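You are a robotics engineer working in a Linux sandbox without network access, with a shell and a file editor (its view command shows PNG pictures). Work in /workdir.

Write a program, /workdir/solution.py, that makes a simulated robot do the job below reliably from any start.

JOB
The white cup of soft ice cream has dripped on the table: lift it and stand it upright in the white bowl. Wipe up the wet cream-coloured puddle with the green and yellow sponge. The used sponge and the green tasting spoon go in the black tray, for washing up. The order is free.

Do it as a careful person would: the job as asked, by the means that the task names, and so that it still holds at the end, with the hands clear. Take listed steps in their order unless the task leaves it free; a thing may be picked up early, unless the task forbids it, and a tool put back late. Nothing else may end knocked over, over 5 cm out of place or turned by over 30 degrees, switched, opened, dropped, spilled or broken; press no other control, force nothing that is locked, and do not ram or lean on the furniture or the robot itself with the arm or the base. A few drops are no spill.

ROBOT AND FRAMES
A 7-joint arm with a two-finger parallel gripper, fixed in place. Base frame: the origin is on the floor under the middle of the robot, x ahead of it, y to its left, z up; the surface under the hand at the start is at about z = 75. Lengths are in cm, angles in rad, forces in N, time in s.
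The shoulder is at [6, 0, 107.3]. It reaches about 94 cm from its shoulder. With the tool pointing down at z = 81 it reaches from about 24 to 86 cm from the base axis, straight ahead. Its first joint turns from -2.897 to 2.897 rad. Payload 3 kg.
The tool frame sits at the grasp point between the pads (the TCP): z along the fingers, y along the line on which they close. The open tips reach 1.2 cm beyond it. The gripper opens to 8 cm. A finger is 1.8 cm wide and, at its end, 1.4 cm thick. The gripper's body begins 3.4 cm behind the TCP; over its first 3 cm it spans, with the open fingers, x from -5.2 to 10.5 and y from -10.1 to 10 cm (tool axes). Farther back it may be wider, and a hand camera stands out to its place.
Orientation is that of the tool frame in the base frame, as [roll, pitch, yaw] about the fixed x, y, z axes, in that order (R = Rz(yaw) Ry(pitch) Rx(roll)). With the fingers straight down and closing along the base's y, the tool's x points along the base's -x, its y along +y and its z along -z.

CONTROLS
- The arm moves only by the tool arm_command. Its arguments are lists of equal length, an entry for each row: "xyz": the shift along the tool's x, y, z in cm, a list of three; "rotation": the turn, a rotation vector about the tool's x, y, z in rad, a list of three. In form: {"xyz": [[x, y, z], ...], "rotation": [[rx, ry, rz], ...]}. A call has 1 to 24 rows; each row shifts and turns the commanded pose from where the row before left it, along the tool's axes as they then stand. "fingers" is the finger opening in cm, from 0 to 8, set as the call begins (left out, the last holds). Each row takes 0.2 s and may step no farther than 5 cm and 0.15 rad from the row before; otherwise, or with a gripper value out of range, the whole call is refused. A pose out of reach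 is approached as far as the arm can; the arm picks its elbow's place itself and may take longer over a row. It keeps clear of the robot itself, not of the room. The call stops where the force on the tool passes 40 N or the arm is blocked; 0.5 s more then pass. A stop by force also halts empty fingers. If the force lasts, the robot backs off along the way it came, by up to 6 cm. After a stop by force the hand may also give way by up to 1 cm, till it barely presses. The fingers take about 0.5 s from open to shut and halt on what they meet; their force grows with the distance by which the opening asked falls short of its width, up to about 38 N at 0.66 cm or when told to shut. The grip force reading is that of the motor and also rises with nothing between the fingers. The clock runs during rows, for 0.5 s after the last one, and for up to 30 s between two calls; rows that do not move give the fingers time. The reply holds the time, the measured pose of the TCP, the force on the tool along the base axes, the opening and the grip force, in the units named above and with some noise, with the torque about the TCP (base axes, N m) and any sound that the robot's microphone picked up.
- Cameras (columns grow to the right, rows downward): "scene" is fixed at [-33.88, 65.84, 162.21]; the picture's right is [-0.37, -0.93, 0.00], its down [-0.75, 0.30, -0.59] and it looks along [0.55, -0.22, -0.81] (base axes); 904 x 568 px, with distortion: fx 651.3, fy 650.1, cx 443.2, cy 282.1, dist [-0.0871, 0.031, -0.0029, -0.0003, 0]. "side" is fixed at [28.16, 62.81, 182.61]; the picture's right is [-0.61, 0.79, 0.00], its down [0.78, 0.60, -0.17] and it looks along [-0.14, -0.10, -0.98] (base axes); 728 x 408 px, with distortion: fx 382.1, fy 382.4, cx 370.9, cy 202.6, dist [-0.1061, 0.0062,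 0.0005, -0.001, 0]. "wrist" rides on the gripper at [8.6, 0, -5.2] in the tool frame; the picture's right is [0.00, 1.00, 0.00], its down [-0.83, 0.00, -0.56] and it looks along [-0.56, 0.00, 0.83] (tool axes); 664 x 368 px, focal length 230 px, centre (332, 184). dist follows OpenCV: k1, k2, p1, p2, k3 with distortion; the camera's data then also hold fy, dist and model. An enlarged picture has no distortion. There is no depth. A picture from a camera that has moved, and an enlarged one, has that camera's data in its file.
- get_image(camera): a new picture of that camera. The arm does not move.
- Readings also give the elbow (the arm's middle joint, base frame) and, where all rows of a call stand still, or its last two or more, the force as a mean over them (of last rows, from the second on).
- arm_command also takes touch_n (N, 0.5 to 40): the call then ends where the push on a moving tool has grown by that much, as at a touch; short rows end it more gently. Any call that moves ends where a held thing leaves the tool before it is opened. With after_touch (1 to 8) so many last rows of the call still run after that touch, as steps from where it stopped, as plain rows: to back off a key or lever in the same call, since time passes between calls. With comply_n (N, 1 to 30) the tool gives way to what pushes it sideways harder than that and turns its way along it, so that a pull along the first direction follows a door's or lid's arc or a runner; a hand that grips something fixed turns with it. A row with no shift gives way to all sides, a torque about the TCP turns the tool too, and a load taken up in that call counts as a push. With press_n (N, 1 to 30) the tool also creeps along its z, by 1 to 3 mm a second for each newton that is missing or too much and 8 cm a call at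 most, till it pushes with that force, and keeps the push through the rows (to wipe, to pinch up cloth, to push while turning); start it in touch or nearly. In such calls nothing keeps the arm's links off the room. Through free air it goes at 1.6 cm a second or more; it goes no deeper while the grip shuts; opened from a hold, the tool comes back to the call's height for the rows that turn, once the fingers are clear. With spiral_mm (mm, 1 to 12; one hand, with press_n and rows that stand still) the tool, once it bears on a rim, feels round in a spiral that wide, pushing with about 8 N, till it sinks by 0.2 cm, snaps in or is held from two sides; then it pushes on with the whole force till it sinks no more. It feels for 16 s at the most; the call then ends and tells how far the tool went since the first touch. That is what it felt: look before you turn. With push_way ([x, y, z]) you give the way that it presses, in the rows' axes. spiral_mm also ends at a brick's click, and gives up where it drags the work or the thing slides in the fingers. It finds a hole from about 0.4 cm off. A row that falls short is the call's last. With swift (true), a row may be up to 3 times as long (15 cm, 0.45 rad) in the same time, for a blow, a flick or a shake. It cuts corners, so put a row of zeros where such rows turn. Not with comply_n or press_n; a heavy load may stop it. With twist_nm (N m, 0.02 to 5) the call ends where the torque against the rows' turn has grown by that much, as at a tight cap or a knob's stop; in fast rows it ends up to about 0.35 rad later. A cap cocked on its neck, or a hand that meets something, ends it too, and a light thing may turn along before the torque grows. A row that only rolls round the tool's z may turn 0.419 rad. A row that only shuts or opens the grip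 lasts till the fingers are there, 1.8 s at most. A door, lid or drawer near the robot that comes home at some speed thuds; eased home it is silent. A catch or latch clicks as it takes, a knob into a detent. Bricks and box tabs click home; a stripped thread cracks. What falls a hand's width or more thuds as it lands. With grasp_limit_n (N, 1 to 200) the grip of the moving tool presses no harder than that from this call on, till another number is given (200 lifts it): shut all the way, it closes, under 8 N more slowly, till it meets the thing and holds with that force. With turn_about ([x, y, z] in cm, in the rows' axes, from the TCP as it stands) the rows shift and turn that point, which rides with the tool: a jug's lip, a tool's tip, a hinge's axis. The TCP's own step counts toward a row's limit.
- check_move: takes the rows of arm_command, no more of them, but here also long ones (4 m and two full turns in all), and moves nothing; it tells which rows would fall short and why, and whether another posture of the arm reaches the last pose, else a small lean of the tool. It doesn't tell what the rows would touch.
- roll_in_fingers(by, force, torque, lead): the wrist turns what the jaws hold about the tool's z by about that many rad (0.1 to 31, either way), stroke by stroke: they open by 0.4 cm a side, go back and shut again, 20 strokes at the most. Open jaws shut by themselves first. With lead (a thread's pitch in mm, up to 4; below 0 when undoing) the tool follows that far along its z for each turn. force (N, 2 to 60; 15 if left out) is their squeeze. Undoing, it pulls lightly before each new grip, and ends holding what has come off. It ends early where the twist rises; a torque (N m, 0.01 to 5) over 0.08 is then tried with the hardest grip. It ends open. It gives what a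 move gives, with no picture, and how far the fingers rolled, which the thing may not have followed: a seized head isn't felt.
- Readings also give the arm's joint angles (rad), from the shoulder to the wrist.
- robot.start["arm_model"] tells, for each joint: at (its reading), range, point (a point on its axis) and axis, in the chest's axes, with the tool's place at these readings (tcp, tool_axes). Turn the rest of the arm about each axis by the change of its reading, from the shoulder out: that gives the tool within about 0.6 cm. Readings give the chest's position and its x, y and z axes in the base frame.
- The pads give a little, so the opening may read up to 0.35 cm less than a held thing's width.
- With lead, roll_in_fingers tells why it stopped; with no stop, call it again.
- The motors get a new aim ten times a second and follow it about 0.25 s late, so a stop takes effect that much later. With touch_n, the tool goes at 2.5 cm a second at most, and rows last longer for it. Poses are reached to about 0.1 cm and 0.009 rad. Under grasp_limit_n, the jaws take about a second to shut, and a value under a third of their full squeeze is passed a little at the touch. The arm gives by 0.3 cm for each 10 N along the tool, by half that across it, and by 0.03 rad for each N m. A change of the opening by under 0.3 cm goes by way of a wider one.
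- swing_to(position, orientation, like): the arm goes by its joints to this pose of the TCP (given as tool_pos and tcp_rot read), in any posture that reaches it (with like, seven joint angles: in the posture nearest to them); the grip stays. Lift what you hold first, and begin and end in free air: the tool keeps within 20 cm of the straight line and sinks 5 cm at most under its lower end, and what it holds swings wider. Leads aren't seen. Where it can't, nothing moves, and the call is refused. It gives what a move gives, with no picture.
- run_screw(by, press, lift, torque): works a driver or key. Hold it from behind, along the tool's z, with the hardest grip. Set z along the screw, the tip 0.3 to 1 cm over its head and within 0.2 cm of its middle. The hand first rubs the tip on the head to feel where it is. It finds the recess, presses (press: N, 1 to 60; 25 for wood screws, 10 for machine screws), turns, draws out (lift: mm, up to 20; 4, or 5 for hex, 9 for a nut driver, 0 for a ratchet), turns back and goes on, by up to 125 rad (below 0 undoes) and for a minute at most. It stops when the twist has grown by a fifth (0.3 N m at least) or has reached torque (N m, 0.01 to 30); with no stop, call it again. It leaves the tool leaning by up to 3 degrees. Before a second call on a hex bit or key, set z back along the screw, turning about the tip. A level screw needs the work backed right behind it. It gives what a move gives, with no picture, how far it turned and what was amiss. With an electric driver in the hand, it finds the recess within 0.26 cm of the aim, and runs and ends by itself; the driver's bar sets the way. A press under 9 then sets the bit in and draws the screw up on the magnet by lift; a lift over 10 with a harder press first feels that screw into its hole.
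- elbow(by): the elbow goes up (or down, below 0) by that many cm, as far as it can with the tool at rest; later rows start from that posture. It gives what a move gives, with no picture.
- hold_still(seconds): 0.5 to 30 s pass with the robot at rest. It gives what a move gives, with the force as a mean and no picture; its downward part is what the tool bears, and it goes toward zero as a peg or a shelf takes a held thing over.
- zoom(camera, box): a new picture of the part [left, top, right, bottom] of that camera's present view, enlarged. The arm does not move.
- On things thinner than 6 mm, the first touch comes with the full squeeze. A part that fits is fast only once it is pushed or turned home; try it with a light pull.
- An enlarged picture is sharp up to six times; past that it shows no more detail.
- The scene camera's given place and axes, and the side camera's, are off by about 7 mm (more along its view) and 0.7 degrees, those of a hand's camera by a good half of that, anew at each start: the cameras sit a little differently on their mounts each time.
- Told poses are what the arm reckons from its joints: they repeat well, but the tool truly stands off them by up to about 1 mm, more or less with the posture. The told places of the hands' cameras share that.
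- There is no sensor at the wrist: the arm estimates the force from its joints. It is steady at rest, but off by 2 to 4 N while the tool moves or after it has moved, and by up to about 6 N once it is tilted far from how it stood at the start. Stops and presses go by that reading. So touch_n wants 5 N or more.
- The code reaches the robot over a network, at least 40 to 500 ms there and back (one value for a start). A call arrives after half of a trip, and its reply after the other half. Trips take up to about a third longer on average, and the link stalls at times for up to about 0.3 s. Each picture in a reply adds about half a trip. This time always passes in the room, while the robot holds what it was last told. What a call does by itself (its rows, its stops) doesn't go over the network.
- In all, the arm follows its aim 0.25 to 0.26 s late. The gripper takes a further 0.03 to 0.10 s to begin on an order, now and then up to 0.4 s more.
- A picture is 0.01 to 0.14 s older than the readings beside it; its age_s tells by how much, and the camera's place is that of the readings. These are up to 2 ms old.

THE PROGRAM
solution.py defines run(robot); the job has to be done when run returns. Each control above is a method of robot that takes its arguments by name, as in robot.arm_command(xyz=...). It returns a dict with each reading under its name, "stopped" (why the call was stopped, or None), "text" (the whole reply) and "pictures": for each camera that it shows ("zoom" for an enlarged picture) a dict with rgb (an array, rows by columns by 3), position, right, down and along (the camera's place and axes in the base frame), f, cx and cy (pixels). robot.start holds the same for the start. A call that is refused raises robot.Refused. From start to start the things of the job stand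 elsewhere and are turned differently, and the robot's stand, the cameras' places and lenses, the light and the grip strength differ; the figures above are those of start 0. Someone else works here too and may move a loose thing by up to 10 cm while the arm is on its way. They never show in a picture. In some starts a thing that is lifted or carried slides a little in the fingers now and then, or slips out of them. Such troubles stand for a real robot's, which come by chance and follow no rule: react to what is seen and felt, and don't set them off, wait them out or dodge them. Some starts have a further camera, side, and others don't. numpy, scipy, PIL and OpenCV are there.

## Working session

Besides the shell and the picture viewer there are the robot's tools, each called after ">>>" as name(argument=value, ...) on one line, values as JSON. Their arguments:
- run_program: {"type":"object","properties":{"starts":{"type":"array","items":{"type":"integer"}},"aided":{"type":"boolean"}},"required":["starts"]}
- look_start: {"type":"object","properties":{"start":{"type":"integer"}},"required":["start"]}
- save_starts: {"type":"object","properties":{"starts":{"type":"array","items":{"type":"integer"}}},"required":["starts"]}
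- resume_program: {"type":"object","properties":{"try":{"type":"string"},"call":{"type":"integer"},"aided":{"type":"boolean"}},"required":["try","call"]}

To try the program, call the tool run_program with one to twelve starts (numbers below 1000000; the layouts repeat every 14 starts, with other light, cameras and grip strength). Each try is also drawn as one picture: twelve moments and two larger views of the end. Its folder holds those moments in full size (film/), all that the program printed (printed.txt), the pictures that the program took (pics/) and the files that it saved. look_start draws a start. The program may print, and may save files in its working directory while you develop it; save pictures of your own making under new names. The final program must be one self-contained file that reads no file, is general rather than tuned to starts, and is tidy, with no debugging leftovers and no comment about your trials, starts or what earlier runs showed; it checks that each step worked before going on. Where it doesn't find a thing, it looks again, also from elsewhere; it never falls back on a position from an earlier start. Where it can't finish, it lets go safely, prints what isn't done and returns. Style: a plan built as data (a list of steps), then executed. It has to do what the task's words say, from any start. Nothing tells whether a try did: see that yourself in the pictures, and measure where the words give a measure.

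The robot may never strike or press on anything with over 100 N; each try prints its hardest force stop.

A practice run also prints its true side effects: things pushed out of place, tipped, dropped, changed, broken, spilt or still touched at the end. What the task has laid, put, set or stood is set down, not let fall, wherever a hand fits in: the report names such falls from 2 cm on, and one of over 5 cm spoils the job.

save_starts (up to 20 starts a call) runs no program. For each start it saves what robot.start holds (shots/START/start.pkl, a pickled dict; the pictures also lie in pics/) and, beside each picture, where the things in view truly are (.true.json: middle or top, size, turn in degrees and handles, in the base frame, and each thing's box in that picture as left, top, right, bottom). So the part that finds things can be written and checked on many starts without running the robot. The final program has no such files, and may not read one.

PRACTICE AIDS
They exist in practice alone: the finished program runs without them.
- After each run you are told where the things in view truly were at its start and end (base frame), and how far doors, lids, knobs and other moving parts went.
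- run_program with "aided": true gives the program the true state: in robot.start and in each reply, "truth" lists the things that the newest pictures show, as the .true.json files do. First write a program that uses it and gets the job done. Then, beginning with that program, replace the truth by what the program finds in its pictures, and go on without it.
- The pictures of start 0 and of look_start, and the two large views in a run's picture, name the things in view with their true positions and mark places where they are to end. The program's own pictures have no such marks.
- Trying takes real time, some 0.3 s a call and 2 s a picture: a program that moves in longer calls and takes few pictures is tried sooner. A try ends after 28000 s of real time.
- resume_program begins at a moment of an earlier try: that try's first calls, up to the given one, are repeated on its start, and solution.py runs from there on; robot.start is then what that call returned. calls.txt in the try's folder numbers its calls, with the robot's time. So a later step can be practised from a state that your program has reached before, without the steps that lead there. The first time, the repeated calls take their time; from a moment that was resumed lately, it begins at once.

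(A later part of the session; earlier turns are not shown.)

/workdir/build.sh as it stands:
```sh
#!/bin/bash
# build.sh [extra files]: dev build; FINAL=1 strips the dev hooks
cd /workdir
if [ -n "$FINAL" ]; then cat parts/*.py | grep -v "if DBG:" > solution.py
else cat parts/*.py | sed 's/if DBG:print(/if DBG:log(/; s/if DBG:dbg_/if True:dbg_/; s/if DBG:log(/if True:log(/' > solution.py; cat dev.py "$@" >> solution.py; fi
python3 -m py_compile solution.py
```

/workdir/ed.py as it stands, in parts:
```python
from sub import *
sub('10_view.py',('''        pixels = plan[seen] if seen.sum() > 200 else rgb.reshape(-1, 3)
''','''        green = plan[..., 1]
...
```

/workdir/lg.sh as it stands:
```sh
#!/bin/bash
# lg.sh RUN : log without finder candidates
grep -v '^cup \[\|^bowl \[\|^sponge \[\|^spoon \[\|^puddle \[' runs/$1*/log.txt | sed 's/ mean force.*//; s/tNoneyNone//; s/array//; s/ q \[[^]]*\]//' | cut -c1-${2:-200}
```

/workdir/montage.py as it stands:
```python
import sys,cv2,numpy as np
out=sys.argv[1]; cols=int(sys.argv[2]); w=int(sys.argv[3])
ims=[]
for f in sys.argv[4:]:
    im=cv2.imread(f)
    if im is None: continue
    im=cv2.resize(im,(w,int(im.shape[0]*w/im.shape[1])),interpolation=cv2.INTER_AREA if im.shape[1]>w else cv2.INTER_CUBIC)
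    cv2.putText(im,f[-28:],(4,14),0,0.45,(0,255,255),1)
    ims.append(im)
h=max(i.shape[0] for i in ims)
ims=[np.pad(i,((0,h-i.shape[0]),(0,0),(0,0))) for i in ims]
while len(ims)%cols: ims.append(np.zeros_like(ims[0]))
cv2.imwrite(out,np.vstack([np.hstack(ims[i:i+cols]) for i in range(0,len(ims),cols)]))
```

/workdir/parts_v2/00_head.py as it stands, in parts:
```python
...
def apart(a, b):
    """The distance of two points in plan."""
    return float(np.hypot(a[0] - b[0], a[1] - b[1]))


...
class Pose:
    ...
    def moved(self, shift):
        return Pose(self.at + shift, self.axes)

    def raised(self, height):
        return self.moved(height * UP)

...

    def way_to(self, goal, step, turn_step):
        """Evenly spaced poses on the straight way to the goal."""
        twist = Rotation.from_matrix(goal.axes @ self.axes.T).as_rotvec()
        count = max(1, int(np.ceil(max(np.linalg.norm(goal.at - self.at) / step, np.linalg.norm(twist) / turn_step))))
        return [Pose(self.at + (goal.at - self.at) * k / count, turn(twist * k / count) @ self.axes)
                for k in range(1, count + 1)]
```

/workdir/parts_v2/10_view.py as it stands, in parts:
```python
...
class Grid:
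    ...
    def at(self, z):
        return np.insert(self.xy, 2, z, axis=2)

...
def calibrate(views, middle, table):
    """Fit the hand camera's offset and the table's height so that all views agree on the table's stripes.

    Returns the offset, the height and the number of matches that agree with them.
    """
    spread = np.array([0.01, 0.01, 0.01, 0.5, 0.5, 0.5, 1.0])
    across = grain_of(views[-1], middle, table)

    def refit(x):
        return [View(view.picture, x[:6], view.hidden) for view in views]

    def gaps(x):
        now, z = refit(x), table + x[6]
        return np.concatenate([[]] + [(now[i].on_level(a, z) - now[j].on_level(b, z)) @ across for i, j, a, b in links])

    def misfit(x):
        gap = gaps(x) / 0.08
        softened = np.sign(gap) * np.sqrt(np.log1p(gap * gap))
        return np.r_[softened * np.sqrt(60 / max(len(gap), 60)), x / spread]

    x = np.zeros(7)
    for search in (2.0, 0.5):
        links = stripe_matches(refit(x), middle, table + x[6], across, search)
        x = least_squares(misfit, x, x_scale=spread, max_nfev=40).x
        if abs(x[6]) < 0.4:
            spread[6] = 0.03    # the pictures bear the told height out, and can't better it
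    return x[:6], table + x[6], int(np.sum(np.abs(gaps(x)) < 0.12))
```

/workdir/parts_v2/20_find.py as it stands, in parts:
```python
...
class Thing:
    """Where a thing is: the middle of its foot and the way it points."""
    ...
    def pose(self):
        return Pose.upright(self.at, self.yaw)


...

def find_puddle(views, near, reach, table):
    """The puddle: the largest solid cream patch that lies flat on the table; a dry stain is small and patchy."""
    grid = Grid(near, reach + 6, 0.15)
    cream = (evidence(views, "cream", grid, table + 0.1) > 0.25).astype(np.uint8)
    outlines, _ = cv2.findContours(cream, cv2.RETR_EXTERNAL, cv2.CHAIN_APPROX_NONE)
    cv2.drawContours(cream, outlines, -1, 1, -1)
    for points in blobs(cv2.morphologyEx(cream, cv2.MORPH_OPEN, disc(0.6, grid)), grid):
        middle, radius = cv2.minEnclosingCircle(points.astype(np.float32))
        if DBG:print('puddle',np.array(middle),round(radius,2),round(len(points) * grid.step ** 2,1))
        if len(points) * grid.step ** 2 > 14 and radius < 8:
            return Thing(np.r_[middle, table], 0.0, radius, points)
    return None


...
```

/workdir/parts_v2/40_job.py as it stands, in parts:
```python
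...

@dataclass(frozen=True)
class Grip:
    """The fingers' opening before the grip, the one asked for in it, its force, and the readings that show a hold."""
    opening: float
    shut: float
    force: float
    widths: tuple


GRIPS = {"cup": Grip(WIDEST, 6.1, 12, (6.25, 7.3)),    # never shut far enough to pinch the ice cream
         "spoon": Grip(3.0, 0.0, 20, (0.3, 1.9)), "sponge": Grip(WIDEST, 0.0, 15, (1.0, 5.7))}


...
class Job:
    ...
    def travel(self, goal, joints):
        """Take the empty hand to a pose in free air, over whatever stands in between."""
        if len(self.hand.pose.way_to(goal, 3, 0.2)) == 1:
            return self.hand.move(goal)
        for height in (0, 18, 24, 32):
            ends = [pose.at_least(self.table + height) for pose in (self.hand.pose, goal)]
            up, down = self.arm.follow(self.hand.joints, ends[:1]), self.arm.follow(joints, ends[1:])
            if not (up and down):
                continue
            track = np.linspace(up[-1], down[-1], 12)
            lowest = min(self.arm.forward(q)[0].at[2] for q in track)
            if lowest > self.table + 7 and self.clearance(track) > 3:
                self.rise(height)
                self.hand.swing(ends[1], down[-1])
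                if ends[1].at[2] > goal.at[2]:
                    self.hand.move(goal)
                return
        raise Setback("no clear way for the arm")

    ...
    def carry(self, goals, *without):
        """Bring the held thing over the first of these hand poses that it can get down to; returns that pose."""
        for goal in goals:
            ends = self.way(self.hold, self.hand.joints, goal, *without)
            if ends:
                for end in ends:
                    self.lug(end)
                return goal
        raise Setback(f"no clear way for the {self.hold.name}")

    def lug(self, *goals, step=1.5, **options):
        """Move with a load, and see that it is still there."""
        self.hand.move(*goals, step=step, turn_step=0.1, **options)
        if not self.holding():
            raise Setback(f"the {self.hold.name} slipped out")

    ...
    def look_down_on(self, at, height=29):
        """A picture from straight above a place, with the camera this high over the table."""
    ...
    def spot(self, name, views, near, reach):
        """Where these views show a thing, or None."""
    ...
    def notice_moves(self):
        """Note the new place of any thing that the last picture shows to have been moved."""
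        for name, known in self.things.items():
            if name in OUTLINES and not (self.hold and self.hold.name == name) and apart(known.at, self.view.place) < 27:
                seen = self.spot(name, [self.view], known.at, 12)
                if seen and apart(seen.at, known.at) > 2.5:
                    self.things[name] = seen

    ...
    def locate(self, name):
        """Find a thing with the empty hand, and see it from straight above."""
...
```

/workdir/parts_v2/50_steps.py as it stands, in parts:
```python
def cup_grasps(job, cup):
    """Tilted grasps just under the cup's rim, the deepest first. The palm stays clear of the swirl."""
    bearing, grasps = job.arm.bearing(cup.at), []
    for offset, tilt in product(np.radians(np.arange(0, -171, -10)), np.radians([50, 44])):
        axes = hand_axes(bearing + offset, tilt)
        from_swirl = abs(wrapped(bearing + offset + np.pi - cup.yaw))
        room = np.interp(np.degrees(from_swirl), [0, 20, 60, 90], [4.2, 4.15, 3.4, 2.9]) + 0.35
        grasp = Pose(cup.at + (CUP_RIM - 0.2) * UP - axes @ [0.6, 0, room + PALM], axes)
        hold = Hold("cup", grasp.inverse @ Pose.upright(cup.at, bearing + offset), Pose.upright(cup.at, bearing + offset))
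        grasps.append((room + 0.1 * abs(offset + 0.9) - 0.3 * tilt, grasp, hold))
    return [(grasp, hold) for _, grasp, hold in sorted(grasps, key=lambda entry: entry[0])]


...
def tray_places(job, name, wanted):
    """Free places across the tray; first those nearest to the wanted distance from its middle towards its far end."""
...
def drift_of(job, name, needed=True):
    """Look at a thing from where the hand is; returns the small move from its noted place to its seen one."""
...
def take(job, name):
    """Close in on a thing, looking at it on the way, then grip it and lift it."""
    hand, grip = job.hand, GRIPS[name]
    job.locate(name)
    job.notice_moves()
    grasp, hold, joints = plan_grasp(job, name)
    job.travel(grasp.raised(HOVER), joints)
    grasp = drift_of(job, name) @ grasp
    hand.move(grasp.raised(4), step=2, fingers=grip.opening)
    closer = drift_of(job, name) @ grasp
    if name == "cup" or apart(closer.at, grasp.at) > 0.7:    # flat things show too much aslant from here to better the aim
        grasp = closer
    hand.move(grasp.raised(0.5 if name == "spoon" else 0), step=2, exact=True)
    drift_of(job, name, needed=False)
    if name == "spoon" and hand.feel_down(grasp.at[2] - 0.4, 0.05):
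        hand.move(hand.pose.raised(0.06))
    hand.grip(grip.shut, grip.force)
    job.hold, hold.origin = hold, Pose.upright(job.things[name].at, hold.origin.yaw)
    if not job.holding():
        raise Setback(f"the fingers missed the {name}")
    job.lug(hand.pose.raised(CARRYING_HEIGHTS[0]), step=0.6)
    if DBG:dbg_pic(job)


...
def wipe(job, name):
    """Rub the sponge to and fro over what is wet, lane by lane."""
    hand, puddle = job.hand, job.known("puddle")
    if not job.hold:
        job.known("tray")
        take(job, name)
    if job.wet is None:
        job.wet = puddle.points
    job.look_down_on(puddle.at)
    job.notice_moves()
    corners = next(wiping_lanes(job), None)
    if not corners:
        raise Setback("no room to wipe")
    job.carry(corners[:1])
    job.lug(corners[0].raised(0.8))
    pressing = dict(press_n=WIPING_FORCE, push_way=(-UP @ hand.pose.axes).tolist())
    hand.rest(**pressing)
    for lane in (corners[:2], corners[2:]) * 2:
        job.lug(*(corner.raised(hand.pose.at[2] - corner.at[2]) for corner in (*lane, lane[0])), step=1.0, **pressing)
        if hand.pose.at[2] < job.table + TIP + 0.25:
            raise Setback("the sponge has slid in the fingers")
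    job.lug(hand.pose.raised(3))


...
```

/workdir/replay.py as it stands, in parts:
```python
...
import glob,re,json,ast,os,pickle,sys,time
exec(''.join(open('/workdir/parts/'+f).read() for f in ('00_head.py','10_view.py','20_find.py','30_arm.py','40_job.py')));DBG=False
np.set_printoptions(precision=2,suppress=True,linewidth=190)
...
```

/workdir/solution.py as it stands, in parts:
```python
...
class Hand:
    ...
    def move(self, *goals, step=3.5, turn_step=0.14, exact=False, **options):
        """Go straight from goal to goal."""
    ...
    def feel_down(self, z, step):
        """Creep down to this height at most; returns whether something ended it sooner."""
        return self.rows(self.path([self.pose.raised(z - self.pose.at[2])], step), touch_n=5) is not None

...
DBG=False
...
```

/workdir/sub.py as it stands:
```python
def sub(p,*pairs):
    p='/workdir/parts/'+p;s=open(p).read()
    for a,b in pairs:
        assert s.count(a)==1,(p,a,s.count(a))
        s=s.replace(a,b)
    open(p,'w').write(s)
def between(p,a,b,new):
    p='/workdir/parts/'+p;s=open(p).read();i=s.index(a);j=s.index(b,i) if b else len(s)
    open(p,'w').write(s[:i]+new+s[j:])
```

```bash
cd /workdir && ls runs | tail -15 && ./lg.sh 012_start11 220 | head -70; grep -h CAL runs/0{08,09,10,11,12}*/log.txt; ls runs/012_start11*/
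```

```text
009_start8
010_start2
011_start1
011_start2
011_start3
012_start10
012_start11
012_start12
012_start13
012_start2
012_start4
012_start5
012_start6
012_start7
012_start9
===== look the table over None
FOUND cup 1 (([32.41, 47.21, 75.  ]), 305, 3.57) 
FOUND bowl 1 (([34.81, 79.55, 75.  ]), 0, 5.51) 
FOUND spoon 1 (([44.88, 52.07, 75.  ]), -78, 0.0) 
FOUND sponge 1 (([ 6.32, 76.81, 75.  ]), 137, 0.0) 
tray [ 8.48 54.46] 0.87 0.92 1.0 1.0
FOUND tray 1 (([ 8.48, 54.46, 75.  ]), 81, 0.0) 
  4.2 [21.8, 50.55, 107.98] F [2.7, -1.2, 2.4] o 7.99 0.0 {'fingers': 8.0}  cup[31.3, 47.4, 80.4]t0y84.0 bowl[33.9, 80.0, 77.3]t0y-27.0 spoon[43.7, 52.3, 75.2]t0y-80.0 tray[7.4, 54.9, 75.8]t0y171.0 sponge[5.4, 77.5, 76.6
  6.8 [21.83, 50.55, 107.98] F [0.5, 0.2, 0.6] o 7.99 0.1 swing 
  9.2 [21.2, 48.72, 100.02] F [0.1, 0.9, 0.8] o 7.99 0.0 swing 
 11.8 [23.04, 54.37, 103.0] F [0.0, 0.0, 0.8] o 7.99 0.0 swing 
 14.7 [24.72, 60.11, 94.99] F [2.0, 1.4, 1.2] o 7.99 0.0 swing  spoon[55.3, 72.9, 75.2]t0y-179.0
 18.8 [24.25, 58.19, 112.01] F [-0.5, 0.9, 1.8] o 7.99 0.1 swing  spoon[43.7, 52.3, 75.2]t0y-80.0
CAL [-0.00608, 0.00175, 0.00326, 0.03493, -0.3364, -0.5807] 74.55344642404498 635
FOUND cup 5 (([31.14, 47.61, 74.55]), 275, 3.53) err -0.16 +0.21
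FOUND bowl 5 (([33.65, 80.17, 74.55]), 0, 5.53) err -0.25 +0.17
FOUND spoon 5 (([43.64, 52.47, 74.55]), -78, 0.0) err -0.06 +0.17
FOUND sponge 5 (([ 5.28, 77.52, 74.55]), 135, 0.0) err -0.12 +0.02
tray [ 7.36 55.1 ] 0.74 1.23 1.0 0.99
FOUND tray 5 (([ 7.36, 55.1 , 74.55]), 81, 0.0) err -0.04 +0.20
FOUND puddle 5 (([24.9 , 64.42, 74.55]), 0, 4.48) 
OTHERS [([ 9.18, 17.02]), array([49.98, 85.72]), array([67.08, 72.52])]
===== stand the cup in the bowl None
 25.4 [29.85, 78.41, 94.46] F [2.1, 0.5, 2.1] o 7.99 0.0 swing  spoon[55.3, 72.9, 75.2]t0y-179.0
FOUND bowl 1 (([33.9 , 80.2 , 74.55]), 0, 5.5) err -0.00 +0.20
 28.7 [27.18, 46.38, 94.43] F [0.8, 1.5, -0.2] o 7.99 0.1 swing  spoon[43.7, 52.3, 75.2]t0y-80.0 spoon[55.3, 72.9, 75.2]t0y-179.0
FOUND cup 1 (([31.32, 47.58, 74.55]), 275, 3.5) err +0.02 +0.18
FOUND cup 1 (([31.32, 47.59, 74.55]), 275, 3.5) err +0.02 +0.19
FOUND spoon 1 (([43.65, 52.42, 74.55]), -79, 0.0) err -11.65 -20.48
tray [ 9.02 54.84] 0.26 0.78 0.32 0.27
FOUND tray 1 (([ 9.02, 54.84, 74.55]), 81, 0.0) err +1.62 -0.06
 31.2 [31.08, 47.54, 91.16] F [0.4, 1.1, -0.4] o 7.99 0.0 swing  spoon[43.7, 52.3, 75.2]t0y-80.0 spoon[55.3, 72.9, 75.2]t0y-179.0
FOUND cup 1 (([31.53, 47.54, 74.55]), 275, 3.5) err +0.23 +0.14
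 33.2 [31.27, 47.61, 85.12] F [0.0, 0.3, 1.4] o 7.99 0.3 {'fingers': 8.0}  spoon[43.7, 52.3, 75.2]t0y-80.0 spoon[55.3, 72.9, 75.2]t0y-179.0
FOUND cup 1 (([31.57, 47.55, 74.55]), 275, 3.53) err +0.27 +0.15
 34.9 [31.29, 47.55, 81.7] F [-0.9, 0.8, 0.3] o 7.99 0.1   spoon[43.7, 52.3, 75.2]t0y-80.0 spoon[55.3, 72.9, 75.2]t0y-179.0 stops so far: 1, the hardest at 40 N stopped in row 2: the force on the tool passed its limit at
SETBACK stopped in row 2: the force on the tool passed its limit at 40 N (the readings are from after the stop); the commanded pose is now the measured one
 36.8 [31.3, 47.54, 81.7] F [-1.1, 0.8, 0.4] o 7.99 0.0   spoon[43.7, 52.3, 75.2]t0y-80.0 spoon[55.3, 72.9, 75.2]t0y-179.0
 38.3 [31.3, 47.54, 81.7] F [-1.8, 0.8, 2.6] o 7.99 0.1 {'fingers': 8.0, 'grasp_limit_n': 200}  spoon[43.7, 52.3, 75.2]t0y-80.0 spoon[55.3, 72.9, 75.2]t0y-179.0
 40.0 [29.79, 47.36, 90.96] F [2.3, 0.1, 1.1] o 7.99 0.0   spoon[43.7, 52.3, 75.2]t0y-80.0 spoon[55.3, 72.9, 75.2]t0y-179.0 stops so far: 1, the hardest at 40 N
 41.6 [27.56, 46.42, 94.37] F [2.0, -1.0, 2.0] o 7.99 0.1 swing  spoon[43.7, 52.3, 75.2]t0y-80.0 spoon[55.3, 72.9, 75.2]t0y-179.0 stops so far: 1, the hardest at 40 N
FOUND cup 1 (([31.36, 47.57, 74.55]), 275, 3.53) err +0.06 +0.17
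FOUND bowl 1 None 
 45.0 [30.1, 78.5, 94.38] F [1.1, -0.3, 1.8] o 7.99 0.0 swing  spoon[43.7, 52.3, 75.2]t0y-80.0 spoon[55.3, 72.9, 75.2]t0y-179.0 stops so far: 1, the hardest at 40 N
FOUND bowl 1 (([33.91, 80.22, 74.55]), 0, 5.49) err +0.01 +0.22
 48.4 [27.34, 46.44, 94.46] F [2.1, 1.1, 1.5] o 7.99 0.1 swing  spoon[43.7, 52.3, 75.2]t0y-80.0 spoon[55.3, 72.9, 75.2]t0y-179.0 stops so far: 1, the hardest at 40 N
FOUND cup 1 (([31.33, 47.6 , 74.55]), 275, 3.5) err +0.03 +0.20
FOUND cup 1 (([31.31, 47.59, 74.55]), 275, 3.52) err +0.01 +0.19
FOUND spoon 1 (([43.63, 52.44, 74.55]), -79, 0.0) err -11.67 -20.46
tray [ 8.9  54.84] 0.24 0.73 0.3 0.26
FOUND tray 1 (([ 8.9 , 54.84, 74.55]), 81, 0.0) err +1.50 -0.06
 50.7 [31.07, 47.59, 91.14] F [1.2, 0.2, 2.0] o 7.99 0.1 swing  spoon[43.7, 52.3, 75.2]t0y-80.0 spoon[55.3, 72.9, 75.2]t0y-179.0 stops so far: 1, the hardest at 40 N
FOUND cup 1 (([31.59, 47.58, 74.55]), 275, 3.52) err +0.29 +0.18
 52.4 [31.32, 47.54, 85.22] F [2.4, 1.1, 1.4] o 7.99 0.0 {'fingers': 8.0}  spoon[43.7, 52.3, 75.2]t0y-80.0 spoon[55.3, 72.9, 75.2]t0y-179.0 stops so far: 1, the hardest at 40 N
FOUND cup 1 (([31.6 , 47.55, 74.55]), 275, 3.52) err +0.30 +0.15
 54.1 [31.18, 47.6, 81.3] F [-1.3, 1.8, 8.8] o 7.99 0.0   cup[31.4, 47.4, 80.4]t1y84.0 spoon[43.7, 52.3, 75.2]t0y-80.0 spoon[55.3, 72.9, 75.2]t0y-179.0 stops so far: 1, the hardest at 40 N
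 55.0 [31.25, 47.59, 81.26] F [-2.8, 2.1, 11.7] o 7.99 0.1   spoon[43.7, 52.3, 75.2]t0y-80.0 spoon[55.3, 72.9, 75.2]t0y-179.0 stops so far: 1, the hardest at 40 N
FOUND cup 1 (([31.76, 47.56, 74.55]), 270, 3.4) err +0.36 +0.16
 58.3 [31.38, 47.51, 81.15] F [-1.3, 2.6, 7.9] o 6.47 11.9 {'fingers': 6.1, 'grasp_limit_n': 12}  cup[31.7, 47.5, 80.4]t1y84.0 spoon[43.7, 52.3, 75.2]t0y-80.0 spoon[55.3, 72.9, 75.2]t0y-179.0
 60.6 [31.47, 47.54, 85.63] F [0.4, 1.0, -3.2] o 6.47 12.3   cup[31.8, 47.5, 84.9]t1y84.0 spoon[43.7, 52.3, 75.2]t0y-80.0 spoon[55.3, 72.9, 75.2]t0y-179.0 stops so far: 1, the hardest at 40 N
 61.9 [31.44, 47.51, 85.81] F [0.3, 0.7, -3.3] o 6.47 11.6   cup[31.8, 47.5, 85.1]t1y84.0 spoon[43.7, 52.3, 75.2]t0y-80.0 spoon[55.3, 72.9, 75.2]t0y-179.0 stops so far: 1, the hardest at 40 N
 66.4 [24.08, 74.46, 85.79] F [0.7, 0.7, -0.8] o 6.44 10.5   cup[24.4, 74.6, 85.0]t1y113.0 spoon[43.7, 52.3, 75.2]t0y-80.0 spoon[55.3, 72.9, 75.2]t0y-179.0 stops so far: 1, the hardest at 40 N
FOUND bowl 1 (([34.09, 80.32, 74.55]), 0, 5.49) err +0.19 +0.32
INHAND [0.32 0.29] 3.4 0.77
 68.0 [24.06, 74.46, 87.41] F [1.1, 0.9, -1.0] o 6.44 10.3   cup[24.3, 74.6, 86.6]t1y113.0 spoon[43.7, 52.3, 75.2]t0y-80.0 spoon[55.3, 72.9, 75.2]t0y-179.0 stops so far: 1, the hardest at 40 N
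 70.3 [33.27, 79.84, 87.34] F [1.3, 2.7, -0.4] o 6.44 10.7   cup[33.5, 80.0, 86.6]t1y113.0 spoon[43.7, 52.3, 75.2]t0y-80.0 spoon[55.3, 72.9, 75.2]t0y-179.0 stops so far: 1, the hardest at 40 N
 71.2 [33.45, 79.79, 86.26] F [2.0, 2.5, -0.4] o 6.44 10.0   cup[33.7, 80.0, 85.5]t1y113.0 spoon[43.7, 52.3, 75.2]t0y-80.0 spoon[55.3, 72.9, 75.2]t0y-179.0 stops so far: 1, the hardest at 40 N
 74.5 [33.46, 79.86, 82.7] F [1.3, 2.3, 0.4] o 6.44 10.3 {'touch_n': 5}  cup[33.7, 80.0, 81.9]t1y113.0 spoon[43.7, 52.3, 75.2]t0y-80.0 spoon[55.3, 72.9, 75.2]t0y-179.0 stops so far: 1, the hardest at 40 N
 78.0 [33.46, 79.88, 81.87] F [0.3, 0.9, 1.1] o 6.44 10.6 {'touch_n': 5}  cup[33.7, 80.0, 81.1]t0y113.0 spoon[43.7, 52.3, 75.2]t0y-80.0 spoon[55.3, 72.9, 75.2]t0y-179.0 stops so far: 1, the hardest at 40 N stopped in row
 79.8 [33.44, 79.87, 81.91] F [0.6, 1.3, 0.8] o 7.99 0.0 {'fingers': 8.0, 'grasp_limit_n': 200}  spoon[43.7, 52.3, 75.2]t0y-80.0 spoon[55.3, 72.9, 75.2]t0y-179.0
CAL [-0.    0.   -0.    0.2   0.29 -0.39] 74.98433801245416 638
CAL [-0.0007, 0.00075, -0.00139, 0.19914, 0.28293, -0.38306] 75.0011171113592 621
CAL [0.00253, -0.00271, 0.00067, -0.45017, -0.44226, 0.26783] 74.9921358860487 681
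CAL [-0.00396, -0.00185, -0.01285, -0.60989, -0.05069, -0.36012] 74.9882449985131 667
CAL [0.00152, -0.00339, -0.00367, -0.18108, -0.44807, 0.7837] 74.99359162130723 673
CAL [0.00304, -0.00194, 0.00022, -0.50157, -0.41315, 0.17606] 74.99901599883398 679
CAL [-0.00397, -0.00184, -0.01335, -0.62507, -0.04211, -0.31685] 74.99809308116988 649
CAL [-0.00167, 0.00351, 0.00445, -0.61273, -0.08191, 0.43474] 74.9911261748621 655
CAL [-0.00405, -0.00113, 0.00024, -0.2422, 0.48101, -0.41327] 74.99291053066848 558
CAL [-0.00608, 0.00175, 0.00326, 0.03493, -0.3364, -0.5807] 74.55344642404498 635
CAL [0.00401, -0.00079, -0.00432, -0.08916, -0.28964, 0.57923] 74.99529968826404 657
CAL [0.00484, 0.0056, -0.00064, 0.52795, 0.20781, 0.29195] 75.00485068512707 573
CAL [-0.00427, -0.00247, -0.01299, -0.60636, -0.05662, -0.29324] 74.99361606060985 652
CAL [0.00483, 0.00535, -0.00256, -0.37679, 0.16998, -1.34423] 74.99067133106925 592
CAL [0.0048, 0.00057, 0.00074, 0.01506, -0.09503, 0.02215] 75.00132076433066 636
CAL [-0.00195, -0.00553, 0.00458, 0.15051, 0.07569, -0.17911] 74.98152213846696 656
CAL [0.00351, -0.00068, 0.00231, -0.20152, -0.34484, -0.35201] 74.99209741802127 666
CAL [-0.00111, -0.00878, 0.00207, 0.16216, 0.12537, 0.14257] 74.99002120306265 644
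calls.txt
film
film.png
log.txt
pics
printed.txt
solution.pygrep: runs/010*/log.txt: No such file or directory
```

```bash
cd /workdir && for r in runs/011_* runs/012_*; do echo $r; grep -B4 "'fingers': 6.1" $r/log.txt | grep -v '^cup\|^FOUND' | sed 's/ q \[[^]]*\]//' | cut -c1-110; done; cat runs/012_start11/printed.txt
```

```text
runs/011_start1
 33.8 [39.32, 49.64, 81.64] F [1.3, 0.0, -1.4] o 8.0 0.1  
 36.5 [39.32, 49.63, 81.64] F [1.8, -0.1, -0.9] o 6.67 9.8 {'fingers': 6.1, 'grasp_limit_n': 12}  mean force: 
runs/011_start2
 33.3 [29.83, 45.55, 81.64] F [-0.7, -0.8, -1.6] o 8.01 0.1  
 35.9 [29.81, 45.53, 81.64] F [-0.4, -1.1, -1.8] o 6.66 9.6 {'fingers': 6.1, 'grasp_limit_n': 12}  cup[30.3, 4
--
 59.1 [30.36, 48.56, 81.6] F [0.8, -1.1, -1.7] o 7.98 0.1  
 61.4 [30.35, 48.55, 81.62] F [0.8, -0.9, -2.2] o 6.6 10.2 {'fingers': 6.1, 'grasp_limit_n': 12}  cup[30.8, 48
--
 94.0 [44.53, 80.82, 82.27] F [0.7, 0.1, -1.5] o 8.01 0.0  
 96.7 [44.54, 80.82, 82.28] F [0.6, 0.7, -1.1] o 6.6 10.3 {'fingers': 6.1, 'grasp_limit_n': 12}  cup[44.9, 81.
runs/011_start3
 38.4 [47.99, 45.09, 81.62] F [1.4, -1.4, 1.2] o 8.0 0.1  
 41.4 [47.99, 45.08, 81.6] F [1.8, -2.1, 1.1] o 6.66 9.4 {'fingers': 6.1, 'grasp_limit_n': 12}  mean force: [1
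runs/012_start10
 35.1 [28.89, 46.9, 81.59] F [0.8, -2.5, 4.7] o 8.0 0.0  
 37.9 [28.89, 46.89, 81.62] F [1.3, -2.2, 4.4] o 6.66 9.8 {'fingers': 6.1, 'grasp_limit_n': 12}  mean force: [
--
 64.5 [33.04, 54.08, 81.62] F [0.8, -1.1, 3.6] o 7.95 0.0  
 67.3 [33.08, 54.07, 81.6] F [1.5, -1.7, 3.5] o 6.64 9.5 {'fingers': 6.1, 'grasp_limit_n': 12}  mean force: [1
runs/012_start11
 55.0 [31.25, 47.59, 81.26] F [-2.8, 2.1, 11.7] o 7.99 0.1   spoon[43.7, 52.3, 75.2]t0y-80.0 spoon[55.3, 72.9,
 58.3 [31.38, 47.51, 81.15] F [-1.3, 2.6, 7.9] o 6.47 11.9 {'fingers': 6.1, 'grasp_limit_n': 12}  cup[31.7, 47
runs/012_start12
 38.9 [43.46, 49.28, 81.55] F [-0.3, -0.7, 1.2] o 8.01 0.0  
 41.8 [43.48, 49.25, 81.59] F [0.3, -1.2, 1.6] o 6.58 10.1 {'fingers': 6.1, 'grasp_limit_n': 12}  mean force: 
runs/012_start13
 40.5 [20.6, 56.35, 81.61] F [0.2, 3.8, -1.1] o 8.0 0.0  
 43.3 [20.56, 56.33, 81.59] F [0.2, 3.7, -1.5] o 6.61 10.4 {'fingers': 6.1, 'grasp_limit_n': 12}  cup[20.7, 56
runs/012_start2
 46.9 [30.25, 50.93, 81.55] F [-0.3, -1.9, -1.4] o 8.01 0.0  
 49.4 [30.23, 50.9, 81.54] F [0.6, -1.6, -1.0] o 6.66 9.3 {'fingers': 6.1, 'grasp_limit_n': 12}  cup[30.7, 50.
--
 70.2 [30.29, 51.51, 81.56] F [0.2, -1.6, -3.2] o 7.95 0.0  
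 72.7 [30.31, 51.49, 81.57] F [0.2, -1.3, -2.8] o 6.63 9.7 {'fingers': 6.1, 'grasp_limit_n': 12}  cup[30.7, 51
runs/012_start4
 34.4 [33.47, 49.04, 81.66] F [-1.5, -1.5, -1.9] o 7.99 0.0  
 36.9 [33.43, 49.03, 81.66] F [-1.3, -1.1, -1.6] o 6.56 10.8 {'fingers': 6.1, 'grasp_limit_n': 12}  cup[33.7, 
runs/012_start5
 34.4 [42.72, 61.84, 81.61] F [-1.1, 0.9, 1.8] o 8.0 0.1  
 36.7 [42.71, 61.85, 81.59] F [-1.2, 1.2, 2.1] o 6.62 10.3 {'fingers': 6.1, 'grasp_limit_n': 12}  mean force: 
runs/012_start6
 32.0 [47.01, 62.63, 81.58] F [-2.3, 0.3, -0.5] o 8.0 0.0  
 34.5 [47.02, 62.63, 81.59] F [-2.1, 1.7, -0.9] o 6.62 9.4 {'fingers': 6.1, 'grasp_limit_n': 12}  cup[47.2, 62
--
 57.3 [43.03, 65.67, 81.49] F [-2.6, 1.0, 0.2] o 7.98 0.1  
 60.0 [43.05, 65.69, 81.48] F [-3.6, 1.4, -0.2] o 6.6 10.4 {'fingers': 6.1, 'grasp_limit_n': 12}  cup[43.3, 65
runs/012_start7
 38.5 [47.31, 58.08, 81.51] F [-2.7, 2.1, 0.6] o 8.0 0.0  
 41.5 [47.25, 58.0, 81.52] F [-3.0, 2.6, 0.4] o 6.67 10.6 {'fingers': 6.1, 'grasp_limit_n': 12}  mean force: [
runs/012_start9
 34.4 [42.47, 64.28, 81.63] F [1.1, 1.7, -0.2] o 8.0 0.0  
 37.0 [42.5, 64.27, 81.61] F [1.5, 1.8, -0.4] o 6.65 10.1 {'fingers': 6.1, 'grasp_limit_n': 12}  cup[42.7, 64.
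Setback in 'stand the cup in the bowl': stopped in row 2: the force on the tool passed its limit at 40 N (the readings are from after the stop); the commanded pose is now the measured one
The job is done.
```

View /workdir/runs/012_start11/film.png

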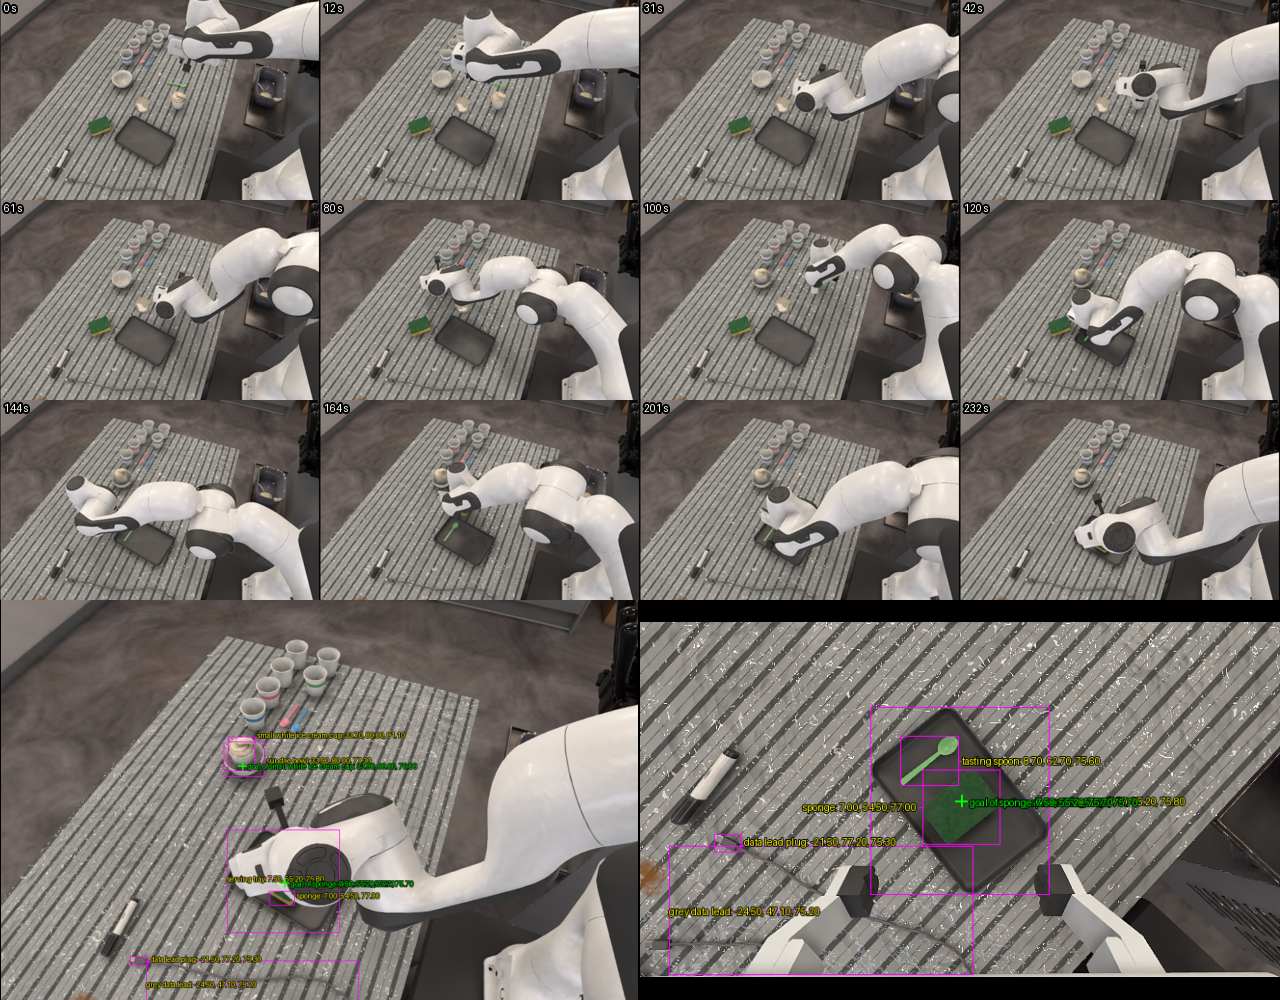

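```bash
cd /workdir && ls runs/012_start11/pics | grep png | head -40; sed -n 1,60p runs/012_start11/calls.txt | cut -c1-120
```

```text
000_scene.png
000_side.png
000_wrist.png
001_scene.png
005_wrist.png
007_wrist.png
010_wrist.png
012_wrist.png
015_wrist.png
018_wrist.png
020_wrist.png
023_wrist.png
025_wrist.png
027_zoom.png
033_wrist.png
036_wrist.png
039_wrist.png
041_wrist.png
043_wrist.png
047_wrist.png
051_zoom.png
055_wrist.png
066_wrist.png
069_wrist.png
071_wrist.png
074_wrist.png
076_wrist.png
078_wrist.png
085_zoom.png
090_wrist.png
101_wrist.png
103_wrist.png
105_wrist.png
108_wrist.png
110_wrist.png
114_zoom.png
117_wrist.png
137_wrist.png
141_wrist.png
151_wrist.png
1 0.2 s get_image
2 4.2 s arm_command
3 6.8 s swing_to
4 7.0 s get_image
5 9.2 s swing_to
6 9.5 s get_image
7 11.8 s swing_to
8 12.0 s get_image
9 14.7 s swing_to
10 14.9 s get_image
11 18.8 s swing_to
12 19.0 s get_image
13 25.4 s swing_to
14 25.6 s get_image
15 28.7 s swing_to
16 28.9 s get_image
17 31.2 s swing_to
18 31.5 s get_image
19 33.2 s arm_command
20 33.4 s get_image
21 34.9 s arm_command
22 35.1 s zoom
23 36.8 s arm_command
24 38.3 s arm_command
25 40.0 s arm_command
26 41.6 s swing_to
27 41.9 s get_image
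28 45.0 s swing_to
29 45.2 s get_image
30 48.4 s swing_to
31 48.6 s get_image
32 50.7 s swing_to
33 50.9 s get_image
34 52.4 s arm_command
35 52.6 s get_image
36 54.1 s arm_command
37 55.0 s arm_command
38 55.2 s get_image
39 58.3 s arm_command
40 60.6 s arm_command
41 60.9 s zoom
42 61.9 s arm_command
43 66.4 s arm_command
44 66.7 s get_image
45 68.0 s arm_command
46 70.3 s arm_command
47 71.2 s arm_command
48 74.5 s arm_command
49 78.0 s arm_command
50 79.8 s arm_command
51 81.8 s arm_command
52 83.6 s swing_to
53 83.8 s get_image
54 87.0 s swing_to
55 87.2 s get_image
56 90.2 s swing_to
57 90.6 s get_image
58 93.8 s swing_to
59 94.0 s get_image
60 95.7 s arm_command
```

```bash
cd /workdir && P=runs/012_start11/pics; python3 montage.py v/m.png 3 560 $P/020_wrist.png $P/025_wrist.png $P/027_zoom.png $P/033_wrist.png $P/047_wrist.png $P/051_zoom.png $P/066_wrist.png $P/137_wrist.png $P/141_wrist.png
```

```text
(no output)
```

View /workdir/v/m.png

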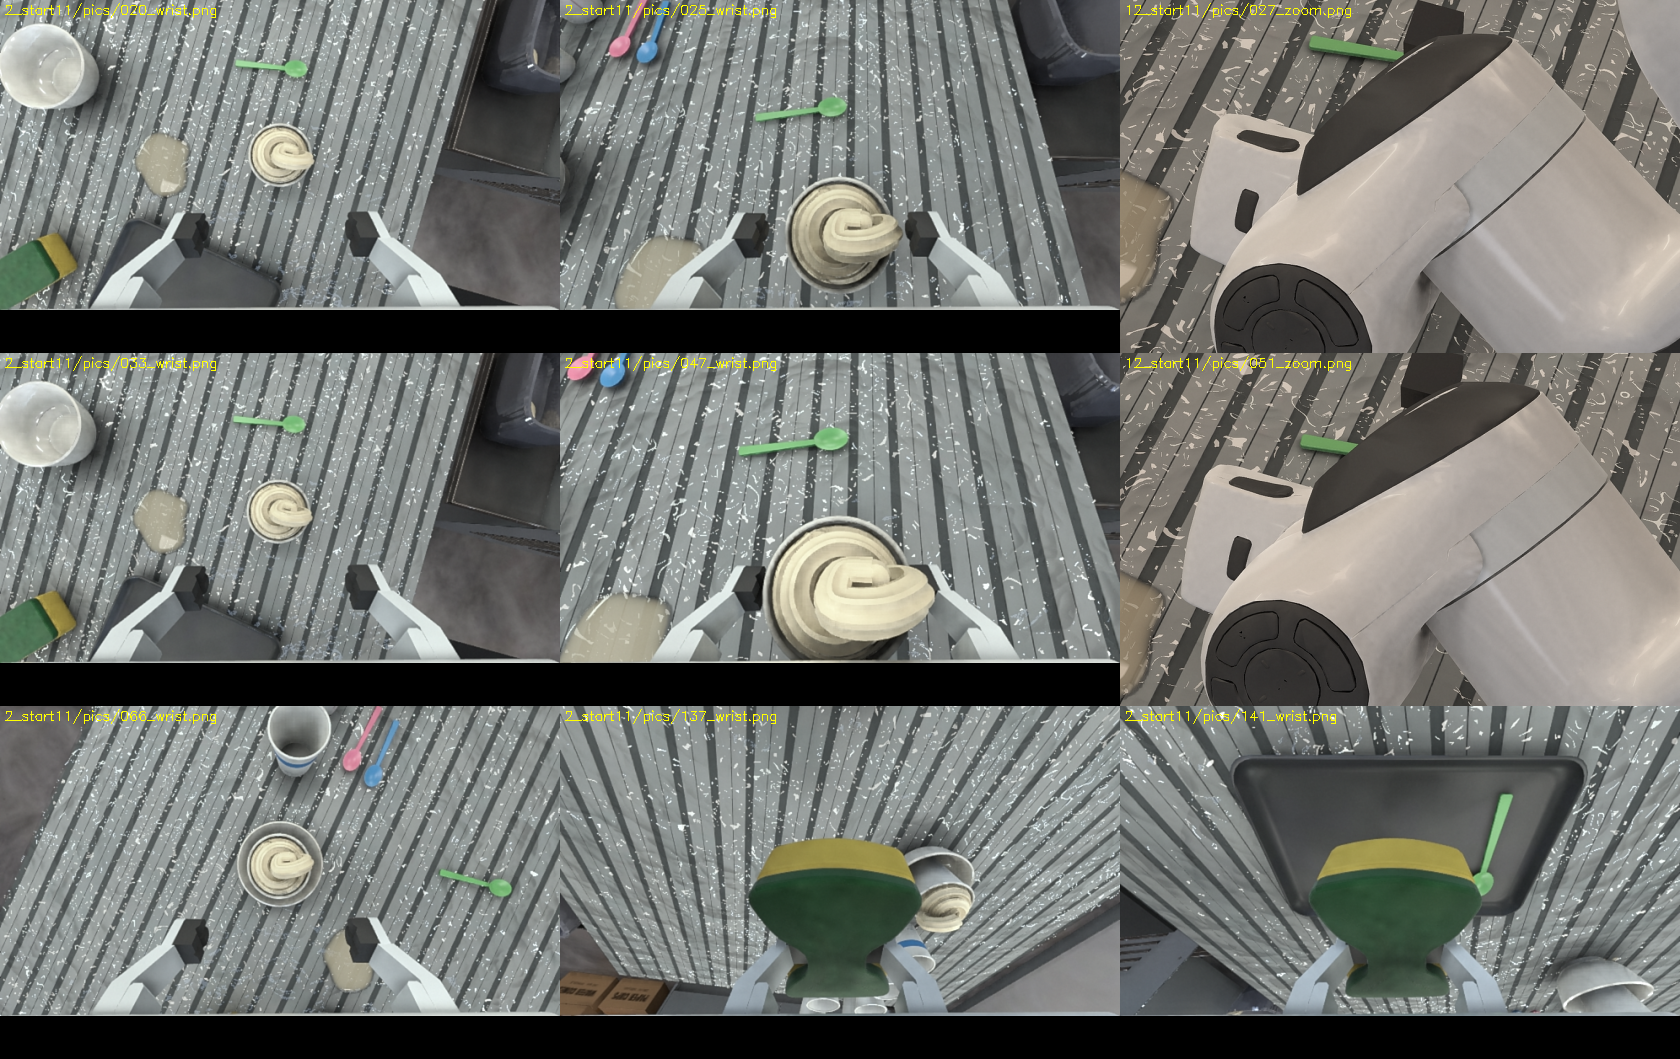

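```bash
cd /workdir && cat > e1.py <<'EOF'
from sub import *
sub('10_view.py',("if abs(x[6]) < 0.4:","if abs(x[6]) < 1.2:"))
sub('20_find.py',
("""def find_puddle(views, near, reach, table):""","""def patch(points, table):
    \"\"\"A flat thing that covers these points in plan.\"\"\"
    middle, radius = cv2.minEnclosingCircle(points.astype(np.float32))
    return Thing(np.r_[middle, table], 0.0, radius, points)


def find_puddle(views, near, reach, table):"""),
("""        middle, radius = cv2.minEnclosingCircle(points.astype(np.float32))
        if DBG:print('puddle',np.array(middle),round(radius,2),round(len(points) * grid.step ** 2,1))
        if len(points) * grid.step ** 2 > 14 and radius < 8:
            return Thing(np.r_[middle, table], 0.0, radius, points)
""","""        puddle = patch(points, table)
        if DBG:print('puddle',puddle.at,round(puddle.radius,2),round(len(points) * grid.step ** 2,1))
        if len(points) * grid.step ** 2 > 14 and puddle.radius < 8:
            return puddle
"""))
sub('40_job.py',
("""                for end in ends:
                    self.lug(end)
""","""                for end in ends:
                    if not self.hand.pose.near(end, 0.4, 0.03):
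                        self.lug(end)
"""),
("if len(self.hand.pose.way_to(goal, 3, 0.2)) == 1:","if self.hand.pose.near(goal, 3, 0.2):"))
sub('00_head.py',
("""    def way_to(self, goal, step, turn_step):""","""    def near(self, goal, distance, angle):
        return len(self.way_to(goal, distance, angle)) == 1

    def way_to(self, goal, step, turn_step):"""))
sub('50_steps.py',
("room = np.interp(np.degrees(from_swirl), [0, 20, 60, 90], [4.2, 4.15, 3.4, 2.9]) + 0.35",
 "room = np.interp(np.degrees(from_swirl), [0, 20, 60, 90], [4.55, 4.5, 3.95, 3.55])"),
("""    hand.move(grasp.raised(0.5 if name == "spoon" else 0), step=2, exact=True)
    drift_of(job, name, needed=False)
    if name == "spoon" and hand.feel_down(grasp.at[2] - 0.4, 0.05):
        hand.move(hand.pose.raised(0.06))
""","""    hand.move(grasp.raised(handling.creep), step=2, exact=True)
    drift_of(job, name, needed=False)
    handling.close_in(hand, grasp)
"""),
("    hand, grip = job.hand, GRIPS[name]\n    job.locate(name)","    hand, grip, handling = job.hand, GRIPS[name], HANDLING[name]\n    job.locate(name)"),
("""@dataclass(frozen=True)
class Handling:
    \"\"\"How a thing is taken and where it goes.\"\"\"
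    grasps: Callable
    target: str
    places: Callable


HANDLING = {"cup": Handling(cup_grasps, "bowl", bowl_places),
            "spoon": Handling(spoon_grasps, "tray", lambda job: tray_places(job, "spoon", 7.5)),
            "sponge": Handling(sponge_grasps, "tray", lambda job: tray_places(job, "sponge", -1.0))}
""","""def creep_round_cup(hand, grasp):
    \"\"\"Creep down to the grasp; at a touch on the way, take a shallower one.\"\"\"
    if hand.feel_down(grasp.at[2], 0.12):
        hand.move(hand.pose.moved(-0.4 * grasp.axes[:, 2]))
        hand.feel_down(grasp.at[2], 0.06)


def creep_to_table(hand, grasp):
    \"\"\"Creep down until the fingertips touch, and ease them off.\"\"\"
    if hand.feel_down(grasp.at[2] - 0.4, 0.05):
        hand.move(hand.pose.raised(0.06))


@dataclass(frozen=True)
class Handling:
    \"\"\"A thing's grasps, the height and the manner of the last approach to them, and where the thing goes.\"\"\"
    grasps: Callable
    creep: float
    close_in: Callable
    target: str
    places: Callable


HANDLING = {
    "cup": Handling(cup_grasps, 1.0, creep_round_cup, "bowl", bowl_places),
    "spoon": Handling(spoon_grasps, 0.5, creep_to_table, "tray", lambda job: tray_places(job, "spoon", 7.5)),
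    "sponge": Handling(sponge_grasps, 0.8, lambda hand, grasp: hand.feel_down(grasp.at[2], 0.25),
                       "tray", lambda job: tray_places(job, "sponge", -1.0))}
"""),
("""    if job.wet is None:
        job.wet = puddle.points
    job.look_down_on(puddle.at)
    job.notice_moves()
""","""    seen = job.spot("puddle", [job.look_down_on(puddle.at)], puddle.at, 8)
    if job.wet is None:
        job.wet = np.vstack([puddle.points, seen.points]) if seen else puddle.points
        job.things["puddle"] = patch(job.wet, job.table)
    job.notice_moves()
"""))
EOF
python3 e1.py && ./build.sh && grep -n "spot(\"puddle\"" -A3 solution.py | head
```

```text
1229:    seen = job.spot("puddle", [job.look_down_on(puddle.at)], puddle.at, 8)
1230-    if job.wet is None:
1231-        job.wet = np.vstack([puddle.points, seen.points]) if seen else puddle.points
1232-        job.things["puddle"] = patch(job.wet, job.table)
```

```bash
cd /workdir && cat > e1.py <<'EOF'
from sub import *
sub('50_steps.py',
("""        job.wet = np.vstack([puddle.points, seen.points]) if seen else puddle.points
""","""        job.wet = np.vstack([puddle.points, seen.points]) if seen and apart(seen.at, puddle.at) < 4 else puddle.points
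"""))
EOF
python3 e1.py && ./build.sh
```

```text
(no output)
```

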